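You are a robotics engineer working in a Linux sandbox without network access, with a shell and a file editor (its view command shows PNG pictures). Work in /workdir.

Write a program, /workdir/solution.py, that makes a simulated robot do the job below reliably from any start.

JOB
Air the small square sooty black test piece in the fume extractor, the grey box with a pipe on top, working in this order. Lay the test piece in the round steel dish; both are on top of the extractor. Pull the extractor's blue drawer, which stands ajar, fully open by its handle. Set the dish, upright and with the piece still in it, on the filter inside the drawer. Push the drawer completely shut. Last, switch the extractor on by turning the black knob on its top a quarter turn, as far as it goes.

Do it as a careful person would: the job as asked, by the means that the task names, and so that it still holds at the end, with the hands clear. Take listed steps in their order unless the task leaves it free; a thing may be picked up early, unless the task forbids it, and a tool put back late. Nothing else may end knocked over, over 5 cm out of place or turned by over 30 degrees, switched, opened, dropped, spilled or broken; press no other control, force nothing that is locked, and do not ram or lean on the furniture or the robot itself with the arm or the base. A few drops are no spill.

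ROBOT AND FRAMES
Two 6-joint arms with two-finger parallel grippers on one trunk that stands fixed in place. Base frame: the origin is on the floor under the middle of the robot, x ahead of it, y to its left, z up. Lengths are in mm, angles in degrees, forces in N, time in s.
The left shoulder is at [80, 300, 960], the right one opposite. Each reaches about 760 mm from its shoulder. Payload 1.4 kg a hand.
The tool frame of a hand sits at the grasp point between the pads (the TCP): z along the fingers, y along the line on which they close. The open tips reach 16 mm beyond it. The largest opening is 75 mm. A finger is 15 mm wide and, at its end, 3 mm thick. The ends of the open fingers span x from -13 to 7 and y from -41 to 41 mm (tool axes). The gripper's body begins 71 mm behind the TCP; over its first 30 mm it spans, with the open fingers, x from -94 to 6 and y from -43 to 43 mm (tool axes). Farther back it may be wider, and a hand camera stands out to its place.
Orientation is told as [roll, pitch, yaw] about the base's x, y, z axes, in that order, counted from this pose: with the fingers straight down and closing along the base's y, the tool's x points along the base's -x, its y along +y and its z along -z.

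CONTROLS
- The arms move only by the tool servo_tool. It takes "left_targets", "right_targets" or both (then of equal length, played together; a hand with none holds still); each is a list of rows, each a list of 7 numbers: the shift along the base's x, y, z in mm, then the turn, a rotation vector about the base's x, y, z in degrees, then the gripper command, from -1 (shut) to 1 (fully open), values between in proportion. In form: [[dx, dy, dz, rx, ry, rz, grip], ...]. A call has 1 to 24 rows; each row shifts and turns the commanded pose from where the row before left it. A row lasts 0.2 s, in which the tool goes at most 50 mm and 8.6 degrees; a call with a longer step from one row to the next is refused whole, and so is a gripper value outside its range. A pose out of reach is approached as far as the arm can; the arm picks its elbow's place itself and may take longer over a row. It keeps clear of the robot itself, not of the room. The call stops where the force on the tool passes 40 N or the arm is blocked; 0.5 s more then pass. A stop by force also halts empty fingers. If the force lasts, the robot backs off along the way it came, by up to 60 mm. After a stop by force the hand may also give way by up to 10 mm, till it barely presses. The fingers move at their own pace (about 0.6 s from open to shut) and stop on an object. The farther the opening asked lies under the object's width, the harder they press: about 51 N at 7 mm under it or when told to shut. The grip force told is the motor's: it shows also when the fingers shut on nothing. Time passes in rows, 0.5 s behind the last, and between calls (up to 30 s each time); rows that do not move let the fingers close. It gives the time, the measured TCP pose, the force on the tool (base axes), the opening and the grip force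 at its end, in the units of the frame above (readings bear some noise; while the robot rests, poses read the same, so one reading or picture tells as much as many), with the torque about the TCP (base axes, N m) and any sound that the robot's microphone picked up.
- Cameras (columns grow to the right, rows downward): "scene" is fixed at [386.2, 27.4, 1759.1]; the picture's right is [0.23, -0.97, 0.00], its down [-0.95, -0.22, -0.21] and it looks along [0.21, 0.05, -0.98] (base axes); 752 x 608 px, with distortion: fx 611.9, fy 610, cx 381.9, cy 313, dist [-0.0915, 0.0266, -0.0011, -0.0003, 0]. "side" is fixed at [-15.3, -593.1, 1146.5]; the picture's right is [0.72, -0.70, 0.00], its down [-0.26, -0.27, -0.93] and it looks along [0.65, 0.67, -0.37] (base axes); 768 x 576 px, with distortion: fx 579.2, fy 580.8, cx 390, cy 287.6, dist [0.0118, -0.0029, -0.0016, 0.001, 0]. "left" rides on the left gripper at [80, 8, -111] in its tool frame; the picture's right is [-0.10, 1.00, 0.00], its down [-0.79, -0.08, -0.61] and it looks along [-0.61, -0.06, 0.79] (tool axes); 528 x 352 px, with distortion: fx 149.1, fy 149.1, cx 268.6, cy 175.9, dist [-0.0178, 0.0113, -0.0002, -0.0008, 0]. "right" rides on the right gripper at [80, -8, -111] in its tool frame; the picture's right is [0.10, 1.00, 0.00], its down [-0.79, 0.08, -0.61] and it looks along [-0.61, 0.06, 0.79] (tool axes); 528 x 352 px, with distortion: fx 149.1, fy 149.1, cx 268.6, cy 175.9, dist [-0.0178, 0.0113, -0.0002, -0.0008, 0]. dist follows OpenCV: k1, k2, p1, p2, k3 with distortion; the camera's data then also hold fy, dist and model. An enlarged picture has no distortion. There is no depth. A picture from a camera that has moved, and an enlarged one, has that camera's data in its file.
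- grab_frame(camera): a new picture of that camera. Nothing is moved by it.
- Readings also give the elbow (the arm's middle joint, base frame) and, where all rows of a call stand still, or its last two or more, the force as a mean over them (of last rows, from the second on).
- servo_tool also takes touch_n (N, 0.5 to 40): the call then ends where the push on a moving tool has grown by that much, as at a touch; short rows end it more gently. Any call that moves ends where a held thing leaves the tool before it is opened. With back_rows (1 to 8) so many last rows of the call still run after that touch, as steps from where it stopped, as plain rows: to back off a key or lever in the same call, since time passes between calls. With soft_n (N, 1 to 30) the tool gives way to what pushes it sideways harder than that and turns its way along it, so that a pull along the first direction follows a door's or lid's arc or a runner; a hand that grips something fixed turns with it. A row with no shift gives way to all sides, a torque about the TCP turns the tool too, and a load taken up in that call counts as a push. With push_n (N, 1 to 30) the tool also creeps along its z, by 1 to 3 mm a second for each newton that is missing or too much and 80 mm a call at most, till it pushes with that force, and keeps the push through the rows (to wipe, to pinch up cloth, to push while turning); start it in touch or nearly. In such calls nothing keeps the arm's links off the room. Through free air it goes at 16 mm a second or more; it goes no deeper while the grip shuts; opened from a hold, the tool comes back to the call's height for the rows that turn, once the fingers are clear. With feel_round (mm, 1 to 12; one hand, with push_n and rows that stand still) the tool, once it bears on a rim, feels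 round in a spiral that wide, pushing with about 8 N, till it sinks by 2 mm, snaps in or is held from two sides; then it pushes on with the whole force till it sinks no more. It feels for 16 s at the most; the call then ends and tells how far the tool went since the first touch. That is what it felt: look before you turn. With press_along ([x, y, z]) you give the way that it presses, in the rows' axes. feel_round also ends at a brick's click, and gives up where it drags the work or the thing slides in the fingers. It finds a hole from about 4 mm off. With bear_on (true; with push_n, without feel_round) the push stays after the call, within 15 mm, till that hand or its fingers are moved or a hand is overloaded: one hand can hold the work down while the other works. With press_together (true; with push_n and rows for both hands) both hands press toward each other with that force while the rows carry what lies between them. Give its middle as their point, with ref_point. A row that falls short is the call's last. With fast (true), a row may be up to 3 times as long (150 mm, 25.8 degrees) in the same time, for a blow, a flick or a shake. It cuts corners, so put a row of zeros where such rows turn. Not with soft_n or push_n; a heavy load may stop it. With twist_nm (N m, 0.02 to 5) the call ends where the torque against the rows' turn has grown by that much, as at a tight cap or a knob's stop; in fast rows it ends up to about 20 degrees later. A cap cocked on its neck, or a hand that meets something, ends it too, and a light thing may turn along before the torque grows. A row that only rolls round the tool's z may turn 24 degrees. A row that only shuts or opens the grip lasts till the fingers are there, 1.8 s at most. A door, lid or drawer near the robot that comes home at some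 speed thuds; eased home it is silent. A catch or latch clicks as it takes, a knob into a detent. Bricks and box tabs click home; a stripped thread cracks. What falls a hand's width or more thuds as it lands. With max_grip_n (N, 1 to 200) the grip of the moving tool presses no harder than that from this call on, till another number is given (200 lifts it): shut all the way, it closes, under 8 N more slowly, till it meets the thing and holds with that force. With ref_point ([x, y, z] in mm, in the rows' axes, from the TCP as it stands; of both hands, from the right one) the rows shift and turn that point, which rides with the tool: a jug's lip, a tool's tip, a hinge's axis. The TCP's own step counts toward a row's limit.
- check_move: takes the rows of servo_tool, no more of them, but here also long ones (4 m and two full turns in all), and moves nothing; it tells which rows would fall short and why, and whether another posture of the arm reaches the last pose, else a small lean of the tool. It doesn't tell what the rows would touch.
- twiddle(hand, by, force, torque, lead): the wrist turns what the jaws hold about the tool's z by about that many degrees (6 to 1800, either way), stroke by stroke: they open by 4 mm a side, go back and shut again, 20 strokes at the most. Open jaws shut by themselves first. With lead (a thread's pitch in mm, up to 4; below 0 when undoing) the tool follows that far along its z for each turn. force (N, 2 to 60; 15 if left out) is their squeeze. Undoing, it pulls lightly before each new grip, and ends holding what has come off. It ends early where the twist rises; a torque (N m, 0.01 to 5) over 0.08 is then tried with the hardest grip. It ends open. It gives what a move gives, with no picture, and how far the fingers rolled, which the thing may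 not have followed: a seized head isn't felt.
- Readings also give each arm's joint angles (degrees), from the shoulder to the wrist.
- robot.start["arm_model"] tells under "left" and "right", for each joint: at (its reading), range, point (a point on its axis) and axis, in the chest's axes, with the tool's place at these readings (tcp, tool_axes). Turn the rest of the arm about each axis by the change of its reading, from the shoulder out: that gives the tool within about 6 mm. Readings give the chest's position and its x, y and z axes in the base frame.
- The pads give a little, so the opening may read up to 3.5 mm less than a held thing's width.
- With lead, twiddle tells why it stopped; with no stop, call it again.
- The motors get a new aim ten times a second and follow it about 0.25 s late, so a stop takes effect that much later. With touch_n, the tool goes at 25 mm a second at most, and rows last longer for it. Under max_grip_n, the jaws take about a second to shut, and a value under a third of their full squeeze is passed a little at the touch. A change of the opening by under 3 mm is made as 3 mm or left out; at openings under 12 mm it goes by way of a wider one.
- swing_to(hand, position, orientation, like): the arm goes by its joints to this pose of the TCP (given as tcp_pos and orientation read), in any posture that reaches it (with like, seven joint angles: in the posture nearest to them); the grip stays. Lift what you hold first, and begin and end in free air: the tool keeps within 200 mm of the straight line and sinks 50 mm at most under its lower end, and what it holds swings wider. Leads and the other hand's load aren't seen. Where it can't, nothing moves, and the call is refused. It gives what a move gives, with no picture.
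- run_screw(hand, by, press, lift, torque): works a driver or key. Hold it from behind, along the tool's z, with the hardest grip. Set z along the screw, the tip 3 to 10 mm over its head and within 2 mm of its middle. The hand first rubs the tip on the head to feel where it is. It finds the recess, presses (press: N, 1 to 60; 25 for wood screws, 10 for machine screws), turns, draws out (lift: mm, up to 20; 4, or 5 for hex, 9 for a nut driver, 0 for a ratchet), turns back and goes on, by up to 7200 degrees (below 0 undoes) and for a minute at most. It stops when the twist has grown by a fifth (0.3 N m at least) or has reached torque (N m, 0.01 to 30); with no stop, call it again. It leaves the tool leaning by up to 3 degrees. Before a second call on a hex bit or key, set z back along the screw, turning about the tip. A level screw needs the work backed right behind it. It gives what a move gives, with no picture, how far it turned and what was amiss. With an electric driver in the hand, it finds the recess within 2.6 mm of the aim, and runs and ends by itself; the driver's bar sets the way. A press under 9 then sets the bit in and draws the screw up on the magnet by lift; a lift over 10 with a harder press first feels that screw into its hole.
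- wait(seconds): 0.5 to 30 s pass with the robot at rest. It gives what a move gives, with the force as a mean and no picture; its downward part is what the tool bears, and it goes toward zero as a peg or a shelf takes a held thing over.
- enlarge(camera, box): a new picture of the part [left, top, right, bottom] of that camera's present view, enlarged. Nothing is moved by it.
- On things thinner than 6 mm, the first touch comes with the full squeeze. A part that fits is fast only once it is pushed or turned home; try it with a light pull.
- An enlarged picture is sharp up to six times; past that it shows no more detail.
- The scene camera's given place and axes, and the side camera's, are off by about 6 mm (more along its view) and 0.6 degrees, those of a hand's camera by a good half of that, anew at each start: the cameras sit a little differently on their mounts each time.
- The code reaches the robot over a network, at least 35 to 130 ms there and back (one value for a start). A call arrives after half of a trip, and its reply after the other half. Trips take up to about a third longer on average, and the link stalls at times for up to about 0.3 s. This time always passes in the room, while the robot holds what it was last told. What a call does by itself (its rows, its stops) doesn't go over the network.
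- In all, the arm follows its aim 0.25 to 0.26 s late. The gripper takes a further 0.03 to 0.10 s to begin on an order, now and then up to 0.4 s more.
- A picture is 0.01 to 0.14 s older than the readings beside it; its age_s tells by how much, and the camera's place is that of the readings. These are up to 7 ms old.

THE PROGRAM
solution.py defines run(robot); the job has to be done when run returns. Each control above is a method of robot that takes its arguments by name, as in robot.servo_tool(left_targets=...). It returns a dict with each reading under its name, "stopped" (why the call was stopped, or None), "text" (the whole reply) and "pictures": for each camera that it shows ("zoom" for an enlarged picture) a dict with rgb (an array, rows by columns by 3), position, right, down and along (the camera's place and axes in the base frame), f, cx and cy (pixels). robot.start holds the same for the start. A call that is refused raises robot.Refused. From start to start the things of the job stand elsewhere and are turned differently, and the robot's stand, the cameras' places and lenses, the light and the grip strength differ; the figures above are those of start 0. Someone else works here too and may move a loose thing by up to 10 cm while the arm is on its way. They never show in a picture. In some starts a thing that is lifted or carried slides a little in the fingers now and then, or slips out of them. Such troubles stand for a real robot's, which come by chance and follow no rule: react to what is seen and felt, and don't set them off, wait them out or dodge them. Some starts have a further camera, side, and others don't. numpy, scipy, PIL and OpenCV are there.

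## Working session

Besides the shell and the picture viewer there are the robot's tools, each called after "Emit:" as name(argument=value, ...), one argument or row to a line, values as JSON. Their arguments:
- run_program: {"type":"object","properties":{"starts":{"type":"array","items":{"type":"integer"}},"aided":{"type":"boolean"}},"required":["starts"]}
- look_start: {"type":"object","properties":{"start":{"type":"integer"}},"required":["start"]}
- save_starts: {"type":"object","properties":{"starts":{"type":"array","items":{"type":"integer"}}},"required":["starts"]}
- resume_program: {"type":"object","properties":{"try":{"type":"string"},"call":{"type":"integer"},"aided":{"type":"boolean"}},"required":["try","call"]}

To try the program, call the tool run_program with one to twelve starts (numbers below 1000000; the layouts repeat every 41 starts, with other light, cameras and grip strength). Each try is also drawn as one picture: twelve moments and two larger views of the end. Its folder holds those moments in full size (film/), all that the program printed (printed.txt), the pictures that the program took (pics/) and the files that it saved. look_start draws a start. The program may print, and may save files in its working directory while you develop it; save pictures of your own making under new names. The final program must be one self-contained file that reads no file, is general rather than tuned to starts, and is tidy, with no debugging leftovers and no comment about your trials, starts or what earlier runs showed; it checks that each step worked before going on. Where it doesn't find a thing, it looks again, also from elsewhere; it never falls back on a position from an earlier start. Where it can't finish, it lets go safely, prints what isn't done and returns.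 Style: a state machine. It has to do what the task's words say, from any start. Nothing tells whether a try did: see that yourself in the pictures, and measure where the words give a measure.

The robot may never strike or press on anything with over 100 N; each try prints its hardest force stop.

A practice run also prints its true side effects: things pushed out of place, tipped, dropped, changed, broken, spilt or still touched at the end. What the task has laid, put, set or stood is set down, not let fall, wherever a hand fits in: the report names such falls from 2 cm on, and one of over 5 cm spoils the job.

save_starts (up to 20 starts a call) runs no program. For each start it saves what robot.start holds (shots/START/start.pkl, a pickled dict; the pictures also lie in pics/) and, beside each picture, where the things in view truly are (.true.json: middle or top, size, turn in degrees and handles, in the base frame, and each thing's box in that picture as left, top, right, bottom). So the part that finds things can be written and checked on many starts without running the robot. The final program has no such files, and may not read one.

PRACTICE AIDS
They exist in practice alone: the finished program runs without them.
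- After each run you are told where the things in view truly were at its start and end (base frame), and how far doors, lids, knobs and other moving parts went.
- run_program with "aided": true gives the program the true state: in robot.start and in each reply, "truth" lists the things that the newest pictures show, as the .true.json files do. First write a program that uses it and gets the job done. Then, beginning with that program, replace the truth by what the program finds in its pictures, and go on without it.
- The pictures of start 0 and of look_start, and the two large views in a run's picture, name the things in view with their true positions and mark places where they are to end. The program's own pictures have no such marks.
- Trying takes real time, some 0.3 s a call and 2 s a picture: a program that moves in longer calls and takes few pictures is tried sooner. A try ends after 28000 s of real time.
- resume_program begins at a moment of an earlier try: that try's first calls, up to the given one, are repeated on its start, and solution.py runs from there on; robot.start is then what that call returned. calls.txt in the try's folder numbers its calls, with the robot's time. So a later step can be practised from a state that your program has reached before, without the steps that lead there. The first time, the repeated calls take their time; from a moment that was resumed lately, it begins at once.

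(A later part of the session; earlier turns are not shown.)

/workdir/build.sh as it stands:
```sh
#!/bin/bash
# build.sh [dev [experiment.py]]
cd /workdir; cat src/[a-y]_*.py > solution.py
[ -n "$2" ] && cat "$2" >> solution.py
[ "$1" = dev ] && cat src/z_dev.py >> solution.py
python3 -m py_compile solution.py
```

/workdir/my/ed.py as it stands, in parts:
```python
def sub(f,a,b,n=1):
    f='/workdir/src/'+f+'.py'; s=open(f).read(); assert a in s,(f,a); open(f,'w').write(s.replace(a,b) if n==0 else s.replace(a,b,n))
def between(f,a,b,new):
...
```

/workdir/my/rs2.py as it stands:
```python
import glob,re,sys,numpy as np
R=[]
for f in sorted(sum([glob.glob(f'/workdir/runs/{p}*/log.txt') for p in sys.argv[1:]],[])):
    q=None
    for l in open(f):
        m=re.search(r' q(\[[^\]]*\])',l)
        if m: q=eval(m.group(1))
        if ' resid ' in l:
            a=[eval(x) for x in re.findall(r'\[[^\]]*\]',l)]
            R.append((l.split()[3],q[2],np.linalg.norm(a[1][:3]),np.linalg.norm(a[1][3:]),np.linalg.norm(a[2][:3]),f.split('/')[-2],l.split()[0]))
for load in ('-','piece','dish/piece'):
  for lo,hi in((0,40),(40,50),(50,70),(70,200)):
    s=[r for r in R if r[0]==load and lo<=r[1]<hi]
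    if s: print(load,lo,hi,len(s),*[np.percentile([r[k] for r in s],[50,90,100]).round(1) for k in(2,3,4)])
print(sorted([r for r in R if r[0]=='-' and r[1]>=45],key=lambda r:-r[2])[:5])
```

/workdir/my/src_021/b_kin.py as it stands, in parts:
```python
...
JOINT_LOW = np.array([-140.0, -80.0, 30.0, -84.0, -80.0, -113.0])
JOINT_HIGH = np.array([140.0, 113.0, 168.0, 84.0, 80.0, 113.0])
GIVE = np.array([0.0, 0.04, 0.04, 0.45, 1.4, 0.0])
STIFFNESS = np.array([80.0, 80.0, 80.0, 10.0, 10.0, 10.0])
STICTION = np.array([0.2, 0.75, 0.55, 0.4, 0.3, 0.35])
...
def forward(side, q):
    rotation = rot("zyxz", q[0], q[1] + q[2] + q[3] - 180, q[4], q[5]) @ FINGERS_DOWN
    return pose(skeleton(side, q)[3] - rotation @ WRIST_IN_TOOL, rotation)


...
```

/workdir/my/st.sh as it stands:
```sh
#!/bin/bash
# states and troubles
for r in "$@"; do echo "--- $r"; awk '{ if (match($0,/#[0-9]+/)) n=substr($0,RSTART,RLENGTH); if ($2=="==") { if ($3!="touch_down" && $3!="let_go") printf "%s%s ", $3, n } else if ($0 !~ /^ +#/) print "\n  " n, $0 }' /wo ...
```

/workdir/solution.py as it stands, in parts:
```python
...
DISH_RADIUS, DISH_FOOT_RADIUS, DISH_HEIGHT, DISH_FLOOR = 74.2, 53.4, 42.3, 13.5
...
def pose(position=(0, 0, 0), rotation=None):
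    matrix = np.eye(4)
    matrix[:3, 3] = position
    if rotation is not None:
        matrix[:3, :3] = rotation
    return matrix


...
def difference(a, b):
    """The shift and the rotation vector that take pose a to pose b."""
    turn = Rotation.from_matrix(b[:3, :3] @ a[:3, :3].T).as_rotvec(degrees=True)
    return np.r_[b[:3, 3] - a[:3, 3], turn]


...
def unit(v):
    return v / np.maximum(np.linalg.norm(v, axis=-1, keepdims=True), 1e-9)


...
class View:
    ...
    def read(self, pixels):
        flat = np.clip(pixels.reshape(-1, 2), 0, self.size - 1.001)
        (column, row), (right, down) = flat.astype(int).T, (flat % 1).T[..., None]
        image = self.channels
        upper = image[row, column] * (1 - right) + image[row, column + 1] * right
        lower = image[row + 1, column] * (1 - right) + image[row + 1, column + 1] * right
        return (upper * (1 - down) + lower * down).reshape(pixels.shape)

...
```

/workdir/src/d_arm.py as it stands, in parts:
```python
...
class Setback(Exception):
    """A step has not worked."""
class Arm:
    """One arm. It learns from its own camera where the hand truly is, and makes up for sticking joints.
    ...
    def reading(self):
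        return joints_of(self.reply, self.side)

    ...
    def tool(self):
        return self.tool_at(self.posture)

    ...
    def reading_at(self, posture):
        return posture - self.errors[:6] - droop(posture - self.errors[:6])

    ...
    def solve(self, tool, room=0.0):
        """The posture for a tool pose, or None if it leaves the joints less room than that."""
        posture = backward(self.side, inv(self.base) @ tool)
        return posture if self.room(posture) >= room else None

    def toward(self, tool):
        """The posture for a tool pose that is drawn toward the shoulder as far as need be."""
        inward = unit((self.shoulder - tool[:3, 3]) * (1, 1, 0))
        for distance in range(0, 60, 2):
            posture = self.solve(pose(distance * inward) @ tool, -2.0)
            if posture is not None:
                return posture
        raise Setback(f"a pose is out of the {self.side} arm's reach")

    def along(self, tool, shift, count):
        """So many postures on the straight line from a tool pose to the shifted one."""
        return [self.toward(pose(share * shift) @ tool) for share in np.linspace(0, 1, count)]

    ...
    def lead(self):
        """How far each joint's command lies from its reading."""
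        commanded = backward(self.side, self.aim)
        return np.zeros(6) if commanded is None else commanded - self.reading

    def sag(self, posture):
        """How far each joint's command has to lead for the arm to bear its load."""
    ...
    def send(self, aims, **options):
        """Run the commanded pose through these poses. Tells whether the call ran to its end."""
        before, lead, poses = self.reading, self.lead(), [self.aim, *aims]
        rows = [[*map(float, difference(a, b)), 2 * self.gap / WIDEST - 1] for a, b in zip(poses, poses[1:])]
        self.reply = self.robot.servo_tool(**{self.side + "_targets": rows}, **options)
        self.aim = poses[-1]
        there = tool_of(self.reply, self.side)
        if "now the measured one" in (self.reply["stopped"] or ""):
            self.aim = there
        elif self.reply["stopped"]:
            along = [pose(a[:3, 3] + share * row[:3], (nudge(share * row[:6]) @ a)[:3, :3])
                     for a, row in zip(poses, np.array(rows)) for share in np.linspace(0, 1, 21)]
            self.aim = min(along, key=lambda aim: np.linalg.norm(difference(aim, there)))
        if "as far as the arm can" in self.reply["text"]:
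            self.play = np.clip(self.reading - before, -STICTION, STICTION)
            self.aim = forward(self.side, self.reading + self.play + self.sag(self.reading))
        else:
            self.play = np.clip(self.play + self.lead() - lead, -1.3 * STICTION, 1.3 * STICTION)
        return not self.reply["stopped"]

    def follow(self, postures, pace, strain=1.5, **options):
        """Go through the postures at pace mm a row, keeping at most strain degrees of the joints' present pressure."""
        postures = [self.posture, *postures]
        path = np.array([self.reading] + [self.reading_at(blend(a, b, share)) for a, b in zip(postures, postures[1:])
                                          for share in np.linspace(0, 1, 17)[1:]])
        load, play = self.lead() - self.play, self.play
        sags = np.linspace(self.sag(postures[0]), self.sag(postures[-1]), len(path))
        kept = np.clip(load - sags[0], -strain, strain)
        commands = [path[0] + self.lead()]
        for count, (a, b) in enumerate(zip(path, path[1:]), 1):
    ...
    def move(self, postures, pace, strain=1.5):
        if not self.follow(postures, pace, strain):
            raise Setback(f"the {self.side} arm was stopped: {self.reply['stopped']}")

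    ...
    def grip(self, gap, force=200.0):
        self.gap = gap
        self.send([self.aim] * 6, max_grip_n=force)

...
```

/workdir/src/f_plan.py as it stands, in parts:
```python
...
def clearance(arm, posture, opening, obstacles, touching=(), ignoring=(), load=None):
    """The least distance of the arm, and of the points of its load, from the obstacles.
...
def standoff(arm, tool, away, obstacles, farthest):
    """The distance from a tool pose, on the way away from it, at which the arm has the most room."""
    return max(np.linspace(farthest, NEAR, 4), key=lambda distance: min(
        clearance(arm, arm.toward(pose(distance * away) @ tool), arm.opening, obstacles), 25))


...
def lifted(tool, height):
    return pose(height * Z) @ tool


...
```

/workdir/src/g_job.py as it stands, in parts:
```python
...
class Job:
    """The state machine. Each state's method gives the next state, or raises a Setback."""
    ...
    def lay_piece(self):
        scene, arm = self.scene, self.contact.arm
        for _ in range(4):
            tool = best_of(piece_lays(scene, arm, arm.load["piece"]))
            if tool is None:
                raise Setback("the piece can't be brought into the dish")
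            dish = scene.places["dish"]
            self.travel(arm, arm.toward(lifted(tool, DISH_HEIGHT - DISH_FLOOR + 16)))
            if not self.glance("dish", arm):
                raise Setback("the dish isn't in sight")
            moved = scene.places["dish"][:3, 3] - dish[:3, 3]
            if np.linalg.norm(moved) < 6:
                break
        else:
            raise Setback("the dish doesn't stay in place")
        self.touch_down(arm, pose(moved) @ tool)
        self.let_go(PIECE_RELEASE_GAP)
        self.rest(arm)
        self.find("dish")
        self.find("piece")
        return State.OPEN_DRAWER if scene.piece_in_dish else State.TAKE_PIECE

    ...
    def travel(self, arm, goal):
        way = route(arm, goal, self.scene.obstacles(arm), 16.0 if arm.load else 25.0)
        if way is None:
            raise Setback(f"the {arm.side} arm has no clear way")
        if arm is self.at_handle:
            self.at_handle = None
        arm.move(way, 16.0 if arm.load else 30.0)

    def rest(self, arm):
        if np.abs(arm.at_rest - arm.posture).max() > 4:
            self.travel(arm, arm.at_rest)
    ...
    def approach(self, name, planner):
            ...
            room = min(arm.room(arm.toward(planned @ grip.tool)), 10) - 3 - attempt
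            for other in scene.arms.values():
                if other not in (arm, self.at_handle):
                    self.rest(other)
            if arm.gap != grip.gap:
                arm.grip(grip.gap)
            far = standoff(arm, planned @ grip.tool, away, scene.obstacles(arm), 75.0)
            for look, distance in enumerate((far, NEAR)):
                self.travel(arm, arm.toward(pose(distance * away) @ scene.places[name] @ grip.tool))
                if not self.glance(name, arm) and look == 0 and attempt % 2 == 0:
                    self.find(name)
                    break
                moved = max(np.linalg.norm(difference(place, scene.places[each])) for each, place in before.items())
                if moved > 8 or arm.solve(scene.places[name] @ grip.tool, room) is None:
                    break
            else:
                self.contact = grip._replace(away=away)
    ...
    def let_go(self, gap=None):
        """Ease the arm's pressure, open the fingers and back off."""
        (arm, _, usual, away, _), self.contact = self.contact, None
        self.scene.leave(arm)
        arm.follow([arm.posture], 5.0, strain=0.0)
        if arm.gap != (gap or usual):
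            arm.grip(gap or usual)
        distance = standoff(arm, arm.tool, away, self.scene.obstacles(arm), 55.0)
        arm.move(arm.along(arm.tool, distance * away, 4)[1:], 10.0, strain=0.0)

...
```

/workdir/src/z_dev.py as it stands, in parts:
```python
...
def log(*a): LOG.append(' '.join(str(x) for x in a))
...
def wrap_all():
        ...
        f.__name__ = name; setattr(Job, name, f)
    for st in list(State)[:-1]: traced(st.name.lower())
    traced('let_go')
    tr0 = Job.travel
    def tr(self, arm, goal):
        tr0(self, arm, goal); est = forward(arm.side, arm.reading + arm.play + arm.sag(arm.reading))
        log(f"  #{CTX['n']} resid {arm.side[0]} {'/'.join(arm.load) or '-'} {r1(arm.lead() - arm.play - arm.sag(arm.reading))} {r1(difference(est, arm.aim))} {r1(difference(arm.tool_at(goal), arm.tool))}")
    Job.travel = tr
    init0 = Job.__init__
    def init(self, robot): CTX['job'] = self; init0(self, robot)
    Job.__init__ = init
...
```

```bash
cd /workdir/my && cat ed.py && python3 - <<'EOF'
import re
def sub(f, a, b):
    p='/workdir/src/'+f; s=open(p).read(); assert s.count(a)==1,(f,a,s.count(a)); open(p,'w').write(s.replace(a,b))
sub('d_arm.py','''    def toward(self, tool):
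        """The posture for a tool pose that is drawn toward the shoulder as far as need be."""
        inward = unit((self.shoulder - tool[:3, 3]) * (1, 1, 0))
        for distance in range(0, 60, 2):
            posture = self.solve(pose(distance * inward) @ tool, -2.0)
            if posture is not None:
                return posture
        raise Setback(f"a pose is out of the {self.side} arm's reach")
''','''    def toward(self, tool, elbow=0.0):
        """The posture for a tool pose that is drawn toward the shoulder as far as need be, or to bend the elbow so."""
        inward, found = unit((self.shoulder - tool[:3, 3]) * (1, 1, 0)), None
        for distance in range(0, 60, 2):
            posture = self.solve(pose(distance * inward) @ tool, -2.0)
            found = found if posture is None else posture
            if found is not None and self.reading_at(found)[2] >= elbow:
                break
        if found is None:
            raise Setback(f"a pose is out of the {self.side} arm's reach")
        return found

    def clear_of(self, tool, shift):
        """The posture about so far off a tool pose. A stretched arm is unsteady, so the elbow bends on the way."""
        return self.toward(pose(shift) @ tool, min(JOINT_LOW[2] - 2 + 0.25 * np.linalg.norm(shift), STEADY_ELBOW))
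''')
sub('d_arm.py','''        before, lead, poses = self.reading, self.lead(), [self.aim, *aims]
''','''        lead, poses = self.lead(), [self.aim, *aims]
''')
sub('d_arm.py','''        if "as far as the arm can" in self.reply["text"]:
            self.play = np.clip(self.reading - before, -STICTION, STICTION)
            self.aim = forward(self.side, self.reading + self.play + self.sag(self.reading))
        else:
            self.play = np.clip(self.play + self.lead() - lead, -1.3 * STICTION, 1.3 * STICTION)
        return not self.reply["stopped"]
''','''        self.play = np.clip(self.play + self.lead() - lead, -1.3 * STICTION, 1.3 * STICTION)
        return not self.reply["stopped"]

    def regain_aim(self):
        """Reckon the commanded pose anew if the empty hand, in free air, rests far from it. Tells whether it did."""
        implied = forward(self.side, self.reading + self.play)
        shift, turn = np.linalg.norm(difference(implied, self.aim).reshape(2, 3), axis=1)
        if self.load or self.reading[2] < STEADY_ELBOW - 3 or shift < 12 and turn < 2.2:
            return False
        self.aim = implied
        return True
''')
sub('b_kin.py','''GIVE = np.array''','''STEADY_ELBOW = 43.0
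GIVE = np.array''')
sub('f_plan.py','''clearance(arm, arm.toward(pose(distance * away) @ tool), arm.opening, obstacles), 25))''','''clearance(arm, arm.clear_of(tool, distance * away), arm.opening, obstacles), 25))''')
sub('g_job.py','''        arm.move(way, 16.0 if arm.load else 30.0)
''','''        arm.move(way, 16.0 if arm.load else 30.0)
        if arm.regain_aim():
            arm.move([goal], 16.0)
''')
sub('g_job.py','''self.travel(arm, arm.toward(pose(distance * away) @ scene.places[name] @ grip.tool))''','''self.travel(arm, arm.clear_of(scene.places[name] @ grip.tool, distance * away))''')
sub('g_job.py','''self.travel(arm, arm.toward(lifted(tool, DISH_HEIGHT - DISH_FLOOR + 16)))''','''self.travel(arm, arm.clear_of(tool, (DISH_HEIGHT - DISH_FLOOR + 16) * Z))''')
sub('g_job.py','''        arm.move(arm.along(arm.tool, distance * away, 4)[1:], 10.0, strain=0.0)''','''        arm.move([arm.clear_of(arm.tool, share * distance * away) for share in (1 / 3, 2 / 3, 1)], 10.0, strain=0.0)''')
sub('z_dev.py','''    init0 = Job.__init__''','''    ra0 = Arm.regain_aim
    def ra(self):
        r = ra0(self)
        if r: log('  REGAINED')
        return r
    Arm.regain_aim = ra
    init0 = Job.__init__''')
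EOF
cd /workdir && ./build.sh && awk 'length>120' solution.py; python3 -m pyflakes solution.py; ./build.sh dev; cat my/st.sh
```

```text
def sub(f,a,b,n=1):
    f='/workdir/src/'+f+'.py'; s=open(f).read(); assert a in s,(f,a); open(f,'w').write(s.replace(a,b) if n==0 else s.replace(a,b,n))
def between(f,a,b,new):
    "replace from the start of a up to the start of b (None: the end)"
    f='/workdir/src/'+f+'.py'; s=open(f).read(); i=s.index(a); j=len(s) if b is None else s.index(b,i+1); open(f,'w').write(s[:i]+new+s[j:])
#!/bin/bash
# states and troubles
for r in "$@"; do echo "--- $r"; awk '{ if (match($0,/#[0-9]+/)) n=substr($0,RSTART,RLENGTH); if ($2=="==") { if ($3!="touch_down" && $3!="let_go") printf "%s%s ", $3, n } else if ($0 !~ /^ +#/) print "\n  " n, $0 }' /workdir/runs/$r/log.txt | grep -v '^$' | cut -c1-330; done
python3.13: No module named pyflakes
```

Emit:
run_program(
  starts=[79,93,52,134,41,216,11,38],
  aided=true,
)

```text
start 79: the program ran to its end; ended at 296 s after 142 calls; force stops 0; side effects: none; picture: runs/046_start79/film.png
truly, at the start (base frame, mm): sooty test piece middle [676.0, 266.0, 804.0], turned 112.0 degrees; steel parts dish middle [708.0, 21.0, 821.0], turned -164.0 degrees; filter drawer middle [582.0, -68.0, 607.0], slid to 60.0 (shut 0.0, open 300.0); used filter middle [658.0, 7.0, 584.0], turned -45.0 degrees; extractor switch middle [552.0, 85.0, 811.0], turned to 0.0 degrees (shut 0.0, open 90.0); fire extinguisher middle [190.0, -615.0, 809.0], turned -135.0 degrees
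truly, at the end (base frame, mm): sooty test piece middle [703.0, 46.0, 623.0], turned 61.0 degrees; steel parts dish middle [701.0, 45.0, 626.0], turned -149.0 degrees; filter drawer middle [625.0, -26.0, 607.0], slid to -0.0 (shut 0.0, open 300.0); used filter middle [700.0, 49.0, 584.0], turned -45.0 degrees; extractor switch middle [552.0, 85.0, 811.0], turned to 90.0 degrees (shut 0.0, open 90.0); fire extinguisher middle [190.0, -615.0, 809.0], turned -135.0 degrees
truly, parts that move: filter drawer slides from 0 (shut) to 300 (open) mm: 60 at the start, -0 to 300 on the way, -0 at the end; extractor switch turns from 0 (shut) to 90 (open) degrees: 0 at the start, 0 to 90 on the way, 90 at the end

start 93: the program ran to its end; ended at 302 s after 142 calls; force stops 0; side effects: none; picture: runs/046_start93/film.png
truly, at the start (base frame, mm): sooty test piece middle [647.0, 235.0, 804.0], turned 140.0 degrees; steel parts dish middle [683.0, 21.0, 821.0], turned 99.0 degrees; filter drawer middle [582.0, -68.0, 607.0], slid to 60.0 (shut 0.0, open 300.0); used filter middle [658.0, 7.0, 584.0], turned -45.0 degrees; extractor switch middle [552.0, 85.0, 811.0], turned to 0.0 degrees (shut 0.0, open 90.0); fire extinguisher middle [190.0, -615.0, 809.0], turned -135.0 degrees
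truly, at the end (base frame, mm): sooty test piece middle [707.0, 43.0, 623.0], turned 163.0 degrees; steel parts dish middle [705.0, 44.0, 626.0], turned 127.0 degrees; filter drawer middle [625.0, -26.0, 607.0], slid to -0.0 (shut 0.0, open 300.0); extractor switch middle [552.0, 85.0, 811.0], turned to 90.0 degrees (shut 0.0, open 90.0); fire extinguisher middle [190.0, -615.0, 809.0], turned -135.0 degrees
truly, parts that move: filter drawer slides from 0 (shut) to 300 (open) mm: 60 at the start, -0 to 300 on the way, -0 at the end; extractor switch turns from 0 (shut) to 90 (open) degrees: 0 at the start, 0 to 90 on the way, 90 at the end

start 52: the program ran to its end; ended at 298 s after 141 calls; force stops 0; side effects: none; picture: runs/046_start52/film.png
truly, at the start (base frame, mm): sooty test piece middle [647.0, 235.0, 804.0], turned 140.0 degrees; steel parts dish middle [683.0, 21.0, 821.0], turned 99.0 degrees; filter drawer middle [582.0, -68.0, 607.0], slid to 60.0 (shut 0.0, open 300.0); used filter middle [658.0, 7.0, 584.0], turned -45.0 degrees; extractor switch middle [552.0, 85.0, 811.0], turned to 0.0 degrees (shut 0.0, open 90.0); fire extinguisher middle [190.0, -615.0, 809.0], turned -135.0 degrees
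truly, at the end (base frame, mm): sooty test piece middle [710.0, 43.0, 623.0], turned -179.0 degrees; steel parts dish middle [705.0, 44.0, 626.0], turned 126.0 degrees; filter drawer middle [625.0, -26.0, 607.0], slid to -0.0 (shut 0.0, open 300.0); used filter middle [700.0, 49.0, 584.0], turned -45.0 degrees; extractor switch middle [552.0, 85.0, 811.0], turned to 90.0 degrees (shut 0.0, open 90.0); fire extinguisher middle [190.0, -615.0, 809.0], turned -135.0 degrees
truly, parts that move: filter drawer slides from 0 (shut) to 300 (open) mm: 60 at the start, -0 to 300 on the way, -0 at the end; extractor switch turns from 0 (shut) to 90 (open) degrees: 0 at the start, 0 to 90 on the way, 90 at the end

start 134: the program ran to its end; ended at 290 s after 139 calls; force stops 0; side effects: none; picture: runs/046_start134/film.png
truly, at the start (base frame, mm): sooty test piece middle [647.0, 235.0, 804.0], turned 140.0 degrees; steel parts dish middle [683.0, 21.0, 821.0], turned 99.0 degrees; filter drawer middle [582.0, -68.0, 607.0], slid to 60.0 (shut 0.0, open 300.0); used filter middle [658.0, 7.0, 584.0], turned -45.0 degrees; extractor switch middle [552.0, 85.0, 811.0], turned to 0.0 degrees (shut 0.0, open 90.0); fire extinguisher middle [190.0, -615.0, 809.0], turned -135.0 degrees
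truly, at the end (base frame, mm): sooty test piece middle [709.0, 45.0, 623.0], turned -158.0 degrees; steel parts dish middle [703.0, 46.0, 626.0], turned 124.0 degrees; filter drawer middle [625.0, -26.0, 607.0], slid to -0.0 (shut 0.0, open 300.0); used filter middle [700.0, 49.0, 584.0], turned -45.0 degrees; extractor switch middle [552.0, 85.0, 811.0], turned to 90.0 degrees (shut 0.0, open 90.0); fire extinguisher middle [190.0, -615.0, 809.0], turned -135.0 degrees
truly, parts that move: filter drawer slides from 0 (shut) to 300 (open) mm: 60 at the start, -0 to 300 on the way, -0 at the end; extractor switch turns from 0 (shut) to 90 (open) degrees: 0 at the start, 0 to 90 on the way, 90 at the end

start 41: the program ran to its end; ended at 304 s after 145 calls; force stops 0; side effects: none; picture: runs/046_start41/film.png
truly, at the start (base frame, mm): sooty test piece middle [761.0, 263.0, 804.0], turned -6.0 degrees; steel parts dish middle [655.0, 67.0, 821.0], turned -40.0 degrees; filter drawer middle [617.0, -33.0, 607.0], slid to 60.0 (shut 0.0, open 300.0); used filter middle [693.0, 42.0, 584.0], turned -45.0 degrees; extractor switch middle [587.0, 121.0, 811.0], turned to 0.0 degrees (shut 0.0, open 90.0); fire extinguisher middle [225.0, -580.0, 809.0], turned -135.0 degrees
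truly, at the end (base frame, mm): sooty test piece middle [747.0, 83.0, 623.0], turned -6.0 degrees; steel parts dish middle [737.0, 84.0, 626.0], turned -24.0 degrees; filter drawer middle [660.0, 9.0, 607.0], slid to -0.0 (shut 0.0, open 300.0); used filter middle [735.0, 85.0, 584.0], turned -45.0 degrees; extractor switch middle [587.0, 120.0, 811.0], turned to 90.0 degrees (shut 0.0, open 90.0); fire extinguisher middle [225.0, -580.0, 809.0], turned -135.0 degrees
truly, parts that move: filter drawer slides from 0 (shut) to 300 (open) mm: 60 at the start, -0 to 300 on the way, -0 at the end; extractor switch turns from 0 (shut) to 90 (open) degrees: 0 at the start, 0 to 90 on the way, 90 at the end

start 216: the program ran to its end; ended at 289 s after 136 calls; force stops 0; side effects: none; picture: runs/046_start216/film.png
truly, at the start (base frame, mm): sooty test piece middle [647.0, 235.0, 804.0], turned 140.0 degrees; steel parts dish middle [683.0, 21.0, 821.0], turned 99.0 degrees; filter drawer middle [582.0, -68.0, 607.0], slid to 60.0 (shut 0.0, open 300.0); used filter middle [658.0, 7.0, 584.0], turned -45.0 degrees; extractor switch middle [552.0, 85.0, 811.0], turned to 0.0 degrees (shut 0.0, open 90.0); fire extinguisher middle [190.0, -615.0, 809.0], turned -135.0 degrees
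truly, at the end (base frame, mm): filter drawer middle [625.0, -26.0, 607.0], slid to -0.0 (shut 0.0, open 300.0); extractor switch middle [552.0, 85.0, 811.0], turned to 89.9 degrees (shut 0.0, open 90.0); fire extinguisher middle [190.0, -615.0, 809.0], turned -135.0 degrees
truly, parts that move: filter drawer slides from 0 (shut) to 300 (open) mm: 60 at the start, -0 to 300 on the way, -0 at the end; extractor switch turns from 0 (shut) to 90 (open) degrees: 0 at the start, 0 to 90 on the way, 89.9 at the end

start 11: the program ran to its end; ended at 284 s after 139 calls; force stops 0; side effects: none; picture: runs/046_start11/film.png
truly, at the start (base frame, mm): sooty test piece middle [647.0, 235.0, 804.0], turned 140.0 degrees; steel parts dish middle [683.0, 21.0, 821.0], turned 99.0 degrees; filter drawer middle [582.0, -68.0, 607.0], slid to 60.0 (shut 0.0, open 300.0); used filter middle [658.0, 7.0, 584.0], turned -45.0 degrees; extractor switch middle [552.0, 85.0, 811.0], turned to 0.0 degrees (shut 0.0, open 90.0)
truly, at the end (base frame, mm): filter drawer middle [625.0, -26.0, 607.0], slid to -0.0 (shut 0.0, open 300.0); extractor switch middle [552.0, 85.0, 811.0], turned to 90.0 degrees (shut 0.0, open 90.0); fire extinguisher middle [190.0, -615.0, 809.0], turned -135.0 degrees
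truly, parts that move: filter drawer slides from 0 (shut) to 300 (open) mm: 60 at the start, -0 to 300 on the way, -0 at the end; extractor switch turns from 0 (shut) to 90 (open) degrees: 0 at the start, 0 to 90 on the way, 90 at the end

start 38: the program ran to its end; ended at 296 s after 141 calls; force stops 0; side effects: none; picture: runs/046_start38/film.png
truly, at the start (base frame, mm): sooty test piece middle [676.0, 266.0, 804.0], turned 112.0 degrees; steel parts dish middle [708.0, 21.0, 821.0], turned -164.0 degrees; filter drawer middle [582.0, -68.0, 607.0], slid to 60.0 (shut 0.0, open 300.0); used filter middle [658.0, 7.0, 584.0], turned -45.0 degrees; extractor switch middle [552.0, 85.0, 811.0], turned to 0.0 degrees (shut 0.0, open 90.0); fire extinguisher middle [190.0, -615.0, 809.0], turned -135.0 degrees
truly, at the end (base frame, mm): sooty test piece middle [707.0, 44.0, 623.0], turned 61.0 degrees; steel parts dish middle [703.0, 45.0, 626.0], turned -148.0 degrees; filter drawer middle [625.0, -26.0, 607.0], slid to -0.0 (shut 0.0, open 300.0); used filter middle [700.0, 49.0, 584.0], turned -45.0 degrees; extractor switch middle [552.0, 85.0, 811.0], turned to 90.0 degrees (shut 0.0, open 90.0); fire extinguisher middle [190.0, -615.0, 809.0], turned -135.0 degrees
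truly, parts that move: filter drawer slides from 0 (shut) to 300 (open) mm: 60 at the start, -0 to 300 on the way, -0 at the end; extractor switch turns from 0 (shut) to 90 (open) degrees: 0 at the start, 0 to 90 on the way, 90 at the end
```

```bash
cd /workdir && ./build.sh; python3 my/rs2.py 046; cd my; ./st.sh $(cd ../runs; ls -d 046*); grep -c REGAINED ../runs/046*/log.txt; for r in 79 93 41; do sed -n '/== turn_knob/,$p' ../runs/046_start$r/log.txt | grep -v "spot\|look" | sed 's/, / /g' | cut -c1-150; done
```

```text
- 0 40 8 [ 2.1  6.1 10.9] [0.3 1.2 2.5] [4.6 5.8 6.9]
- 40 50 16 [ 1.8  5.1 11.6] [0.3 0.7 2.6] [ 4.1  7.  12.6]
- 50 70 22 [1.4 3.5 4.8] [0.3 0.5 0.6] [3.  6.2 8.4]
- 70 200 83 [1.5 3.7 5.6] [0.2 0.7 1.2] [2.8 4.9 6.7]
piece 40 50 7 [2.5 4.4 5.5] [0.4 0.9 1. ] [ 5.1  9.4 12.4]
piece 50 70 1 [2.7 2.7 2.7] [0.2 0.2 0.2] [9.1 9.1 9.1]
dish/piece 50 70 13 [15.7 18.4 18.9] [2.5 3.  3. ] [ 4.7 12.1 20.4]
dish/piece 70 200 3 [11.2 16.2 17.5] [2.2 2.4 2.5] [ 3.9 23.6 28.6]
[('-', 152, np.float64(5.58121850495033), np.float64(0.9433981132056605), np.float64(4.876474136094644), '046_start38', '#97'), ('-', 98, np.float64(5.394441583704471), np.float64(1.2328828005937953), np.float64(4.709564735726647), '046_start11', '#91'), ('-', 148, np.float64(5.382378656319156), np.float64(0.812403840463596), np.float64(4.891829923454003), '046_start41', '#103'), ('-', 50, np.float64(4.846648326421054), np.float64(0.5477225575051661), np.float64(8.426743143112883), '046_start93', '#63'), ('-', 58, np.float64(4.818713521262703), np.float64(0.36055512754639896), np.float64(7.384443106964803), '046_start38', '#64')]
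--- 046_start11
survey take_piece#8 lay_piece#25 open_drawer#38 take_dish#59 set_dish#75 shut_drawer#93 turn_knob#116 
  #139 [374s] The job is done.
  #139 real 374s
--- 046_start134
survey take_piece#9 lay_piece#25 open_drawer#39 take_dish#60 set_dish#77 shut_drawer#94 turn_knob#118 
  #139 [385s] The job is done.
  #139 real 385s
--- 046_start216
survey take_piece#8 lay_piece#24 open_drawer#37 take_dish#57 set_dish#74 shut_drawer#93 turn_knob#116 
  #136 [385s] The job is done.
  #136 real 385s
--- 046_start38
survey take_piece#9 lay_piece#25 open_drawer#38 take_dish#60 set_dish#77 shut_drawer#95 turn_knob#118 
  #121   REGAINED
  #139   REGAINED
  #141 [414s] The job is done.
  #141 real 414s
--- 046_start41
survey take_piece#9 lay_piece#32 open_drawer#46 take_dish#68 set_dish#84 shut_drawer#101 turn_knob#124 
  #145 [409s] The job is done.
  #145 real 409s
--- 046_start52
survey take_piece#9 lay_piece#27 open_drawer#40 take_dish#60 set_dish#78 shut_drawer#95 turn_knob#120 
  #141 [400s] The job is done.
  #141 real 400s
--- 046_start79
survey take_piece#9 lay_piece#28 open_drawer#41 take_dish#64 set_dish#80 shut_drawer#97 turn_knob#120 
  #142 [420s] The job is done.
  #142 real 420s
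--- 046_start93
survey take_piece#9 lay_piece#26 open_drawer#39 take_dish#59 set_dish#77 shut_drawer#95 turn_knob#119 
  #142 [405s] The job is done.
  #142 real 405s
../runs/046_start11/log.txt:0
../runs/046_start134/log.txt:0
../runs/046_start216/log.txt:0
../runs/046_start38/log.txt:2
../runs/046_start41/log.txt:0
../runs/046_start52/log.txt:0
../runs/046_start79/log.txt:0
../runs/046_start93/log.txt:0
[374s] == turn_knob
   #122 l n6 d[0 0 0] at [-457.6 -158.4 190.3] q[0 3 99 77 0 0] F[1 0 0] tz-0.04 o27.6 
   #123 l n21 d[222 -220 -79] at [-150.9 -147.3 106.4] q[-20 53 43 79 -1 107] F[-10 3 -2] tz-0.04 o27.6 
  #123 resid l - [0.1 -0.2 -0.4 0.1 -0.2 0.1] [1.6 0.1 4.0 -0.3 -0.4 0.2] [0.5 2.0 5.4 0.2 -0.6 0.2]
   #124 l n1 d[0 0 0] at [-150.9 -147.3 107.3] q[-20 53 43 79 -1 107] F[-4 2 -1] tz0.0 o27.6 
   #126 l n4 d[22 -12 -41] at [-127.7 -141.5 63.8] q[-20 61 38 75 -2 108] F[-10 3 -1] tz-0.01 o27.6 
  #126 resid l - [0.1 -0.0 -0.4 0.3 -0.2 0.1] [0.8 0.4 2.2 -0.2 -0.1 0.2] [4.9 1.0 1.8 0.4 -1.2 -0.1]
   #127 l n1 d[0 0 0] at [-127.4 -142.3 63.8] q[-20 61 38 75 -2 108] F[-9 4 -1] tz-0.05 o27.6 
   #129 l n3 d[4 2 -14] at [-127.6 -140.3 52.7] q[-20 62 38 74 -2 108] F[-7 2 -1] tz0.02 o27.6 
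   #130 l n7 d[-4 -1 -31] at [-129.9 -142.8 23.0] q[-20 63 43 70 -2 107] F[8 -2 4] tz0.07 o27.6 
   #131 l n3 d[5 2 11] at [-129.4 -140.8 23.6] q[-20 63 44 69 -2 108] F[0 0 0] tz-0.04 o27.6 
   #132 l n6 d[0 0 0] at [-128.8 -139.9 24.7] q[-20 62 44 68 -2 108] F[-8 3 0] tz-0.12 o10.1 
   #133 l n17 d[-2 -1 -6] at [-129.2 -142.4 24.5] q[-20 65 38 65 -3 65] F[3 0 2] tz0.05 o11.8 
   #134 l n17 d[1 2 3] at [-133.4 -142.4 25.8] q[-22 64 40 59 -2 22] F[9 -4 3] tz-0.02 o11.3  heard: click
   #135 l n4 d[1 -2 -7] at [-132.7 -142.6 25.1] q[-23 65 38 60 -2 19] F[-3 0 2] tz0.49 o11.3 
   #136 l n4 d[2 0 3] at [-132.0 -143.4 25.8] q[-23 65 37 60 -2 15] F[10 -5 4] tz0.67 o12.2 
   #137 l n4 d[2 0 -2] at [-131.6 -142.8 24.9] q[-23 66 36 61 -2 11] F[-12 4 2] tz0.91 o13.7 
   #138 l n6 d[0 0 0] at [-128.3 -140.0 25.9] q[-23 66 35 61 -3 6] F[-9 4 0] tz0.08 o25.7 
[412s] == let_go
   #139 l n3 d[-4 1 6] at [-127.8 -139.3 25.8] q[-23 66 35 60 -3 6] F[-5 3 0] tz-0.03 o25.4 
   #140 l n9 d[-21 13 60] at [-154.5 -148.7 76.4] q[-23 56 43 64 -2 6] F[9 -3 2] tz0.01 o25.7 
   #141 l n19 d[-231 217 93] at [-460.2 -161.3 184.6] q[0 4 100 76 -1 -1] F[3 -1 2] tz0.07 o25.7 
  #141 resid l - [0.0 -0.0 0.4 -0.1 -0.0 -0.1] [-1.5 0.2 -1.6 -0.0 0.3 -0.1] [-0.5 -0.7 -1.4 -0.2 -0.3 -0.3]
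[420s] The job is done.
real 420s
[356s] == turn_knob
   #121 l n6 d[0 0 0] at [-453.9 -159.1 187.9] q[0 3 100 76 0 0] F[1 1 0] tz0.0 o25.4 
   #122 l n22 d[220 -210 -82] at [-154.6 -150.1 104.0] q[-20 52 44 80 1 110] F[-6 2 -1] tz-0.05 o25.4 
  #122 resid l - [0.0 0.1 -0.7 0.5 0.1 -0.0] [0.7 0.3 2.0 0.0 -0.1 0.0] [-1.3 0.0 3.0 0.4 -0.2 -0.0]
   #123 l n1 d[0 0 0] at [-154.6 -150.1 104.0] q[-20 52 44 80 1 110] F[-6 2 -2] tz-0.05 o25.4 
   #125 l n4 d[23 -9 -44] at [-133.1 -141.1 63.1] q[-20 61 38 77 0 111] F[-11 4 -2] tz0.0 o25.4 
  #125 resid l - [0.0 0.2 -0.7 0.5 -0.1 -0.0] [0.4 -0.1 1.2 -0.1 -0.0 -0.0] [3.3 2.7 1.1 0.6 -0.8 0.4]
   #126 l n1 d[0 0 0] at [-133.1 -141.1 63.1] q[-20 61 38 77 0 111] F[-8 2 -2] tz0.0 o25.4 
   #128 l n4 d[4 -1 -14] at [-130.3 -140.9 48.1] q[-20 65 34 78 -1 110] F[-11 4 -2] tz0.05 o25.4 
   #129 l n7 d[-2 -1 -28] at [-133.4 -144.1 22.8] q[-20 65 40 74 -1 111] F[7 -2 4] tz-0.05 o25.4 
   #130 l n4 d[9 -1 12] at [-123.3 -139.5 27.7] q[-20 66 38 72 0 111] F[-5 2 0] tz-0.02 o25.4 
   #131 l n3 d[-8 3 -2] at [-130.5 -141.1 23.7] q[-20 65 39 73 0 111] F[0 -1 1] tz-0.01 o25.4 
   #132 l n6 d[0 0 0] at [-129.7 -140.3 26.9] q[-20 64 40 72 0 110] F[-2 1 -1] tz-0.18 o10.1 
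   #133 l n17 d[-2 -3 -2] at [-129.8 -142.4 26.3] q[-20 67 36 68 -2 68] F[-3 2 0] tz0.06 o11.7 
   #134 l n17 d[1 1 2] at [-132.5 -142.0 27.7] q[-22 65 39 61 -1 24] F[2 0 0] tz0.02 o11.3  heard: click
   #135 l n4 d[1 -2 -7] at [-131.6 -143.3 27.6] q[-22 65 38 61 -1 21] F[8 -4 4] tz0.42 o11.3 
   #136 l n4 d[-2 2 -5] at [-131.9 -143.0 27.0] q[-23 66 37 61 -1 18] F[-5 1 2] tz0.74 o12.5 
   #137 l n4 d[3 1 0] at [-131.5 -142.6 26.9] q[-23 66 37 61 -1 13] F[0 -2 4] tz0.92 o13.7 
   #138 l n6 d[0 0 0] at [-133.3 -140.4 24.5] q[-23 66 37 61 -1 8] F[-9 4 0] tz0.07 o25.7 
[393s] == let_go
   #139 l n3 d[1 0 6] at [-132.6 -140.9 25.4] q[-23 66 37 61 -1 8] F[1 1 2] tz-0.04 o25.7 
   #140 l n10 d[-20 11 63] at [-155.2 -147.5 75.4] q[-23 56 44 64 -1 9] F[11 -4 1] tz0.02 o25.7 
   #141 l n19 d[-228 209 100] at [-454.6 -161.5 189.5] q[0 4 99 77 0 0] F[2 -1 0] tz0.04 o25.7 
  #141 resid l - [0.2 0.2 0.1 -0.1 -0.1 -0.1] [-0.0 0.5 -1.2 -0.1 0.2 0.1] [-0.5 -2.2 -0.4 0.1 -0.1 -0.3]
[405s] The job is done.
real 405s
[370s] == turn_knob
   #126 l n6 d[0 0 0] at [-461.3 -215.2 194.2] q[0 3 98 79 0 0] F[3 -1 1] tz-0.02 o25.2 
   #127 l n21 d[258 -177 -99] at [-155.4 -151.1 104.0] q[-14 56 42 75 0 100] F[-8 4 -1] tz-0.04 o25.2 
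  #127 resid l - [-0.1 -0.4 0.6 -0.3 -0.0 0.0] [-0.8 -0.6 0.6 -0.1 -0.1 -0.1] [-0.3 3.0 3.0 0.1 0.1 0.3]
   #128 l n1 d[0 0 0] at [-155.3 -151.3 104.0] q[-14 56 42 75 0 100] F[-7 3 -1] tz-0.02 o25.2 
   #130 l n4 d[19 -6 -42] at [-137.4 -145.8 64.0] q[-15 62 38 72 0 100] F[-7 4 0] tz-0.05 o25.2 
  #130 resid l - [-0.1 -0.4 0.6 -0.3 -0.0 0.0] [-0.7 -0.6 0.7 -0.1 -0.1 -0.1] [1.5 0.3 2.0 0.3 -0.3 0.1]
   #131 l n1 d[0 0 0] at [-137.4 -145.8 64.0] q[-15 62 38 72 0 100] F[-6 2 1] tz-0.06 o25.2 
   #133 l n6 d[6 -2 -13] at [-129.0 -141.9 52.8] q[-15 70 26 77 0 100] F[4 -1 2] tz-0.05 o25.2 
   #134 l n10 d[4 1 -19] at [-131.9 -141.8 27.5] q[-15 66 40 66 0 100] F[-10 2 -2] tz0.03 o25.2 
   #135 l n6 d[0 0 0] at [-130.1 -141.1 30.8] q[-15 67 37 68 0 100] F[-2 0 0] tz-0.02 o12.0 
   #136 l n17 d[1 -1 -2] at [-132.8 -145.2 30.4] q[-15 66 38 61 -1 57] F[1 0 3] tz0.14 o12.8 
   #137 l n17 d[1 4 5] at [-135.3 -144.9 31.7] q[-18 66 38 57 1 16] F[-6 2 1] tz0.03 o11.2  heard: click
   #138 l n4 d[5 -2 -7] at [-134.8 -145.2 31.9] q[-18 66 37 57 1 12] F[-1 -1 5] tz0.38 o11.2 
   #139 l n4 d[2 0 -7] at [-133.7 -144.4 31.6] q[-18 68 33 60 1 9] F[-8 2 5] tz0.71 o12.0 
   #140 l n6 d[4 2 6] at [-135.6 -144.0 31.0] q[-19 65 39 55 1 4] F[-10 2 5] tz0.89 o13.6 
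   #141 l n6 d[0 0 0] at [-123.2 -134.0 26.1] q[-19 66 40 50 1 0] F[-3 1 2] tz0.07 o25.6 
[401s] == let_go
   #142 l n4 d[-1 0 11] at [-123.6 -134.5 26.9] q[-19 66 40 50 1 0] F[6 -3 0] tz-0.01 o25.6 
   #143 l n9 d[-16 7 54] at [-137.5 -140.8 79.9] q[-18 58 43 55 1 0] F[6 -2 -1] tz-0.01 o25.6 
   #144 l n19 d[-286 174 111] at [-461.5 -217.9 190.8] q[0 3 99 79 0 -1] F[4 0 1] tz0.05 o25.6 
  #144 resid l - [-0.1 -0.2 0.2 0.1 0.2 0.0] [-1.4 0.0 0.1 0.2 0.1 -0.1] [-2.4 -1.4 0.7 0.2 -0.1 -0.6]
[409s] The job is done.
real 409s
```

```bash
cd /workdir/my; for r in 38; do sed -n '/== turn_knob/,$p' ../runs/046_start$r/log.txt | grep -v "spot\|look" | sed 's/, / /g' | cut -c1-150; done; grep "resid . dish" ../runs/046*/log.txt | sed 's/, / /g; s/..\/runs\/046_//; s/\/log.txt//'
```

```text
[364s] == turn_knob
   #120 l n6 d[0 0 0] at [-458.1 -159.6 194.4] q[0 4 98 78 0 0] F[2 -1 1] tz-0.03 o25.3 
   #121 l n21 d[222 -218 -84] at [-147.6 -146.2 105.0] q[-20 55 40 79 -1 107] F[-8 4 -3] tz-0.06 o25.3 
  REGAINED
   #122 l n3 d[-5 0 -3] at [-156.6 -152.3 89.9] q[-20 55 43 80 -1 107] F[13 -4 2] tz-0.05 o25.3 
  #122 resid l - [-0.1 -1.7 1.0 -1.9 0.3 0.0] [5.4 -1.5 10.1 -0.6 -2.5 -0.0] [-5.2 -2.9 -11.1 -1.5 2.3 0.2]
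   #123 l n1 d[0 0 0] at [-157.6 -152.7 89.8] q[-20 55 43 80 -1 107] F[8 -2 2] tz0.0 o25.3 
   #125 l n3 d[25 -7 -36] at [-133.5 -140.8 62.6] q[-20 61 37 76 -1 107] F[9 -3 1] tz0.01 o25.3 
  #125 resid l - [-0.1 -1.7 1.5 -2.3 0.2 0.0] [5.9 -2.2 8.9 -0.7 -2.4 -0.0] [1.0 2.4 0.6 0.3 0.0 0.0]
   #126 l n1 d[0 0 0] at [-134.7 -141.3 61.7] q[-20 61 38 76 -1 107] F[-6 2 0] tz0.04 o25.3 
   #128 l n3 d[6 0 -15] at [-128.7 -139.7 50.0] q[-20 64 34 76 -2 107] F[-14 4 -1] tz0.02 o25.3 
   #129 l n8 d[-4 -3 -17] at [-132.8 -144.7 25.1] q[-20 64 41 72 -2 107] F[13 -4 2] tz0.06 o25.0 
   #130 l n3 d[6 3 2] at [-130.3 -140.5 24.6] q[-20 62 44 68 -2 107] F[13 -5 1] tz-0.03 o25.3 
   #131 l n6 d[0 0 0] at [-130.2 -140.8 25.1] q[-20 62 45 68 -2 107] F[-9 3 0] tz-0.13 o9.9 
   #132 l n17 d[-5 0 -8] at [-128.9 -143.2 25.5] q[-20 64 40 64 -2 66] F[12 -4 2] tz0.09 o11.8 
   #133 l n17 d[1 2 3] at [-132.9 -144.2 26.0] q[-23 60 47 54 0 22] F[0 0 0] tz-0.01 o10.9  heard: click
   #134 l n7 d[-1 4 -5] at [-132.6 -142.8 25.7] q[-23 63 42 58 -1 18] F[-9 0 0] tz0.5 o11.2 
   #135 l n6 d[-9 5 -19] at [-132.6 -143.0 23.5] q[-22 64 41 58 -3 15] F[-10 1 3] tz0.81 o12.5 
   #136 l n6 d[0 0 0] at [-129.9 -146.2 25.4] q[-22 64 40 58 -5 12] F[7 -4 6] tz0.12 o26.2 
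[404s] == let_go
   #137 l n4 d[5 -9 8] at [-130.4 -147.7 25.8] q[-23 61 46 54 -3 13] F[8 -3 6] tz-0.08 o26.2 
   #138 l n10 d[-14 3 66] at [-149.0 -154.0 70.6] q[-24 54 49 58 0 14] F[8 -4 0] tz-0.01 o26.2 
   #139 l n18 d[-234 224 94] at [-464.2 -163.7 182.6] q[0 3 102 76 0 0] F[3 -1 2] tz0.02 o26.2 
  REGAINED
   #140 l n2 d[9 -3 4] at [-460.7 -160.7 188.2] q[0 5 99 77 0 0] F[-4 0 -2] tz-0.01 o26.2 
  #140 resid l - [-0.0 -0.0 0.0 -0.0 -0.2 0.0] [0.0 -0.6 0.0 -0.2 -0.0 0.0] [-2.6 -0.1 0.2 -0.6 1.0 0.1]
[414s] The job is done.
real 414s
start11:  #77 resid l dish/piece [0.0 -0.5 -0.8 -1.5 1.0 0.0] [8.0 -7.2 15.3 -2.1 -2.0 0.8] [-1.0 -4.8 -0.7 -1.3 0.1 0.0]
start11:  #80 resid l dish/piece [0.0 -0.5 -0.8 -1.5 1.1 -0.3] [8.5 -6.8 15.4 -1.8 -2.2 0.7] [2.3 -0.9 2.0 -0.4 -0.4 0.2]
start134:  #79 resid l dish/piece [0.1 -0.5 -0.1 -2.2 0.6 0.1] [6.7 -6.6 12.6 -2.3 -1.7 0.5] [0.3 -3.2 3.7 -0.8 0.1 0.1]
start134:  #82 resid l dish/piece [0.1 -0.5 -0.1 -2.2 1.0 -0.0] [7.7 -6.0 13.0 -2.1 -2.0 0.8] [-0.8 -0.9 -1.5 -0.3 0.6 -0.2]
start216:  #76 resid l dish/piece [-0.0 -0.3 -0.8 -1.3 0.9 -0.0] [6.2 -6.8 12.1 -1.7 -1.7 0.6] [-6.1 -4.6 -5.8 -1.0 0.9 0.1]
start216:  #79 resid l dish/piece [-0.0 -0.6 -0.7 -1.1 0.5 -0.3] [6.3 -7.5 14.5 -1.7 -1.8 0.2] [-1.0 0.6 -3.7 0.1 0.2 0.4]
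start38:  #79 resid l dish/piece [-0.0 -0.1 -0.5 -1.2 0.6 0.5] [4.6 -5.1 8.5 -1.8 -0.9 0.8] [-20.0 -0.3 -20.4 -0.1 4.3 0.1]
start38:  #82 resid l dish/piece [-0.0 -0.1 -0.8 -0.9 0.7 0.4] [4.4 -4.9 9.1 -1.7 -0.9 0.8] [0.5 1.2 0.3 -0.1 -0.4 0.3]
start41:  #86 resid l dish/piece [0.0 -0.9 0.1 -1.8 -0.1 -0.0] [6.8 -7.6 12.7 -2.0 -1.7 -0.1] [-4.3 -1.9 -0.5 -0.5 1.0 0.4]
start41:  #89 resid l dish/piece [0.0 -0.8 0.1 -1.6 0.4 -0.0] [6.9 -6.4 11.5 -1.7 -1.7 0.3] [-0.9 -1.1 -1.9 -0.7 0.1 0.2]
start52:  #80 resid l dish/piece [0.0 -0.8 0.3 -1.5 0.9 0.1] [5.6 -3.8 11.9 -1.5 -1.5 0.8] [-7.4 -2.0 -10.1 -0.7 1.5 0.1]
start52:  #83 resid l dish/piece [0.0 -0.8 0.3 -1.4 1.1 -0.2] [5.8 -2.9 11.7 -1.2 -1.7 0.8] [0.6 -0.6 0.3 -0.4 -0.1 0.1]
start79:  #82 resid l dish/piece [0.0 -0.6 -0.1 -1.4 0.8 0.1] [5.5 -4.7 11.2 -1.6 -1.4 0.7] [-10.2 -4.7 -17.0 -1.2 1.6 -0.1]
start79:  #85 resid l dish/piece [0.0 -0.6 -0.1 -1.3 0.9 -0.5] [5.6 -3.6 11.1 -1.1 -1.7 0.5] [0.8 -0.6 0.9 -0.5 -0.1 0.4]
start93:  #79 resid l dish/piece [-0.0 -0.4 -1.0 -1.2 0.8 -0.1] [7.1 -7.5 14.0 -1.9 -1.8 0.6] [-3.6 -3.0 -1.5 -0.9 1.0 0.4]
start93:  #82 resid l dish/piece [-0.0 -0.4 -0.9 -1.0 0.9 -0.2] [6.9 -6.7 13.7 -1.6 -1.8 0.6] [3.9 -1.4 1.6 -0.3 -0.7 0.1]
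```

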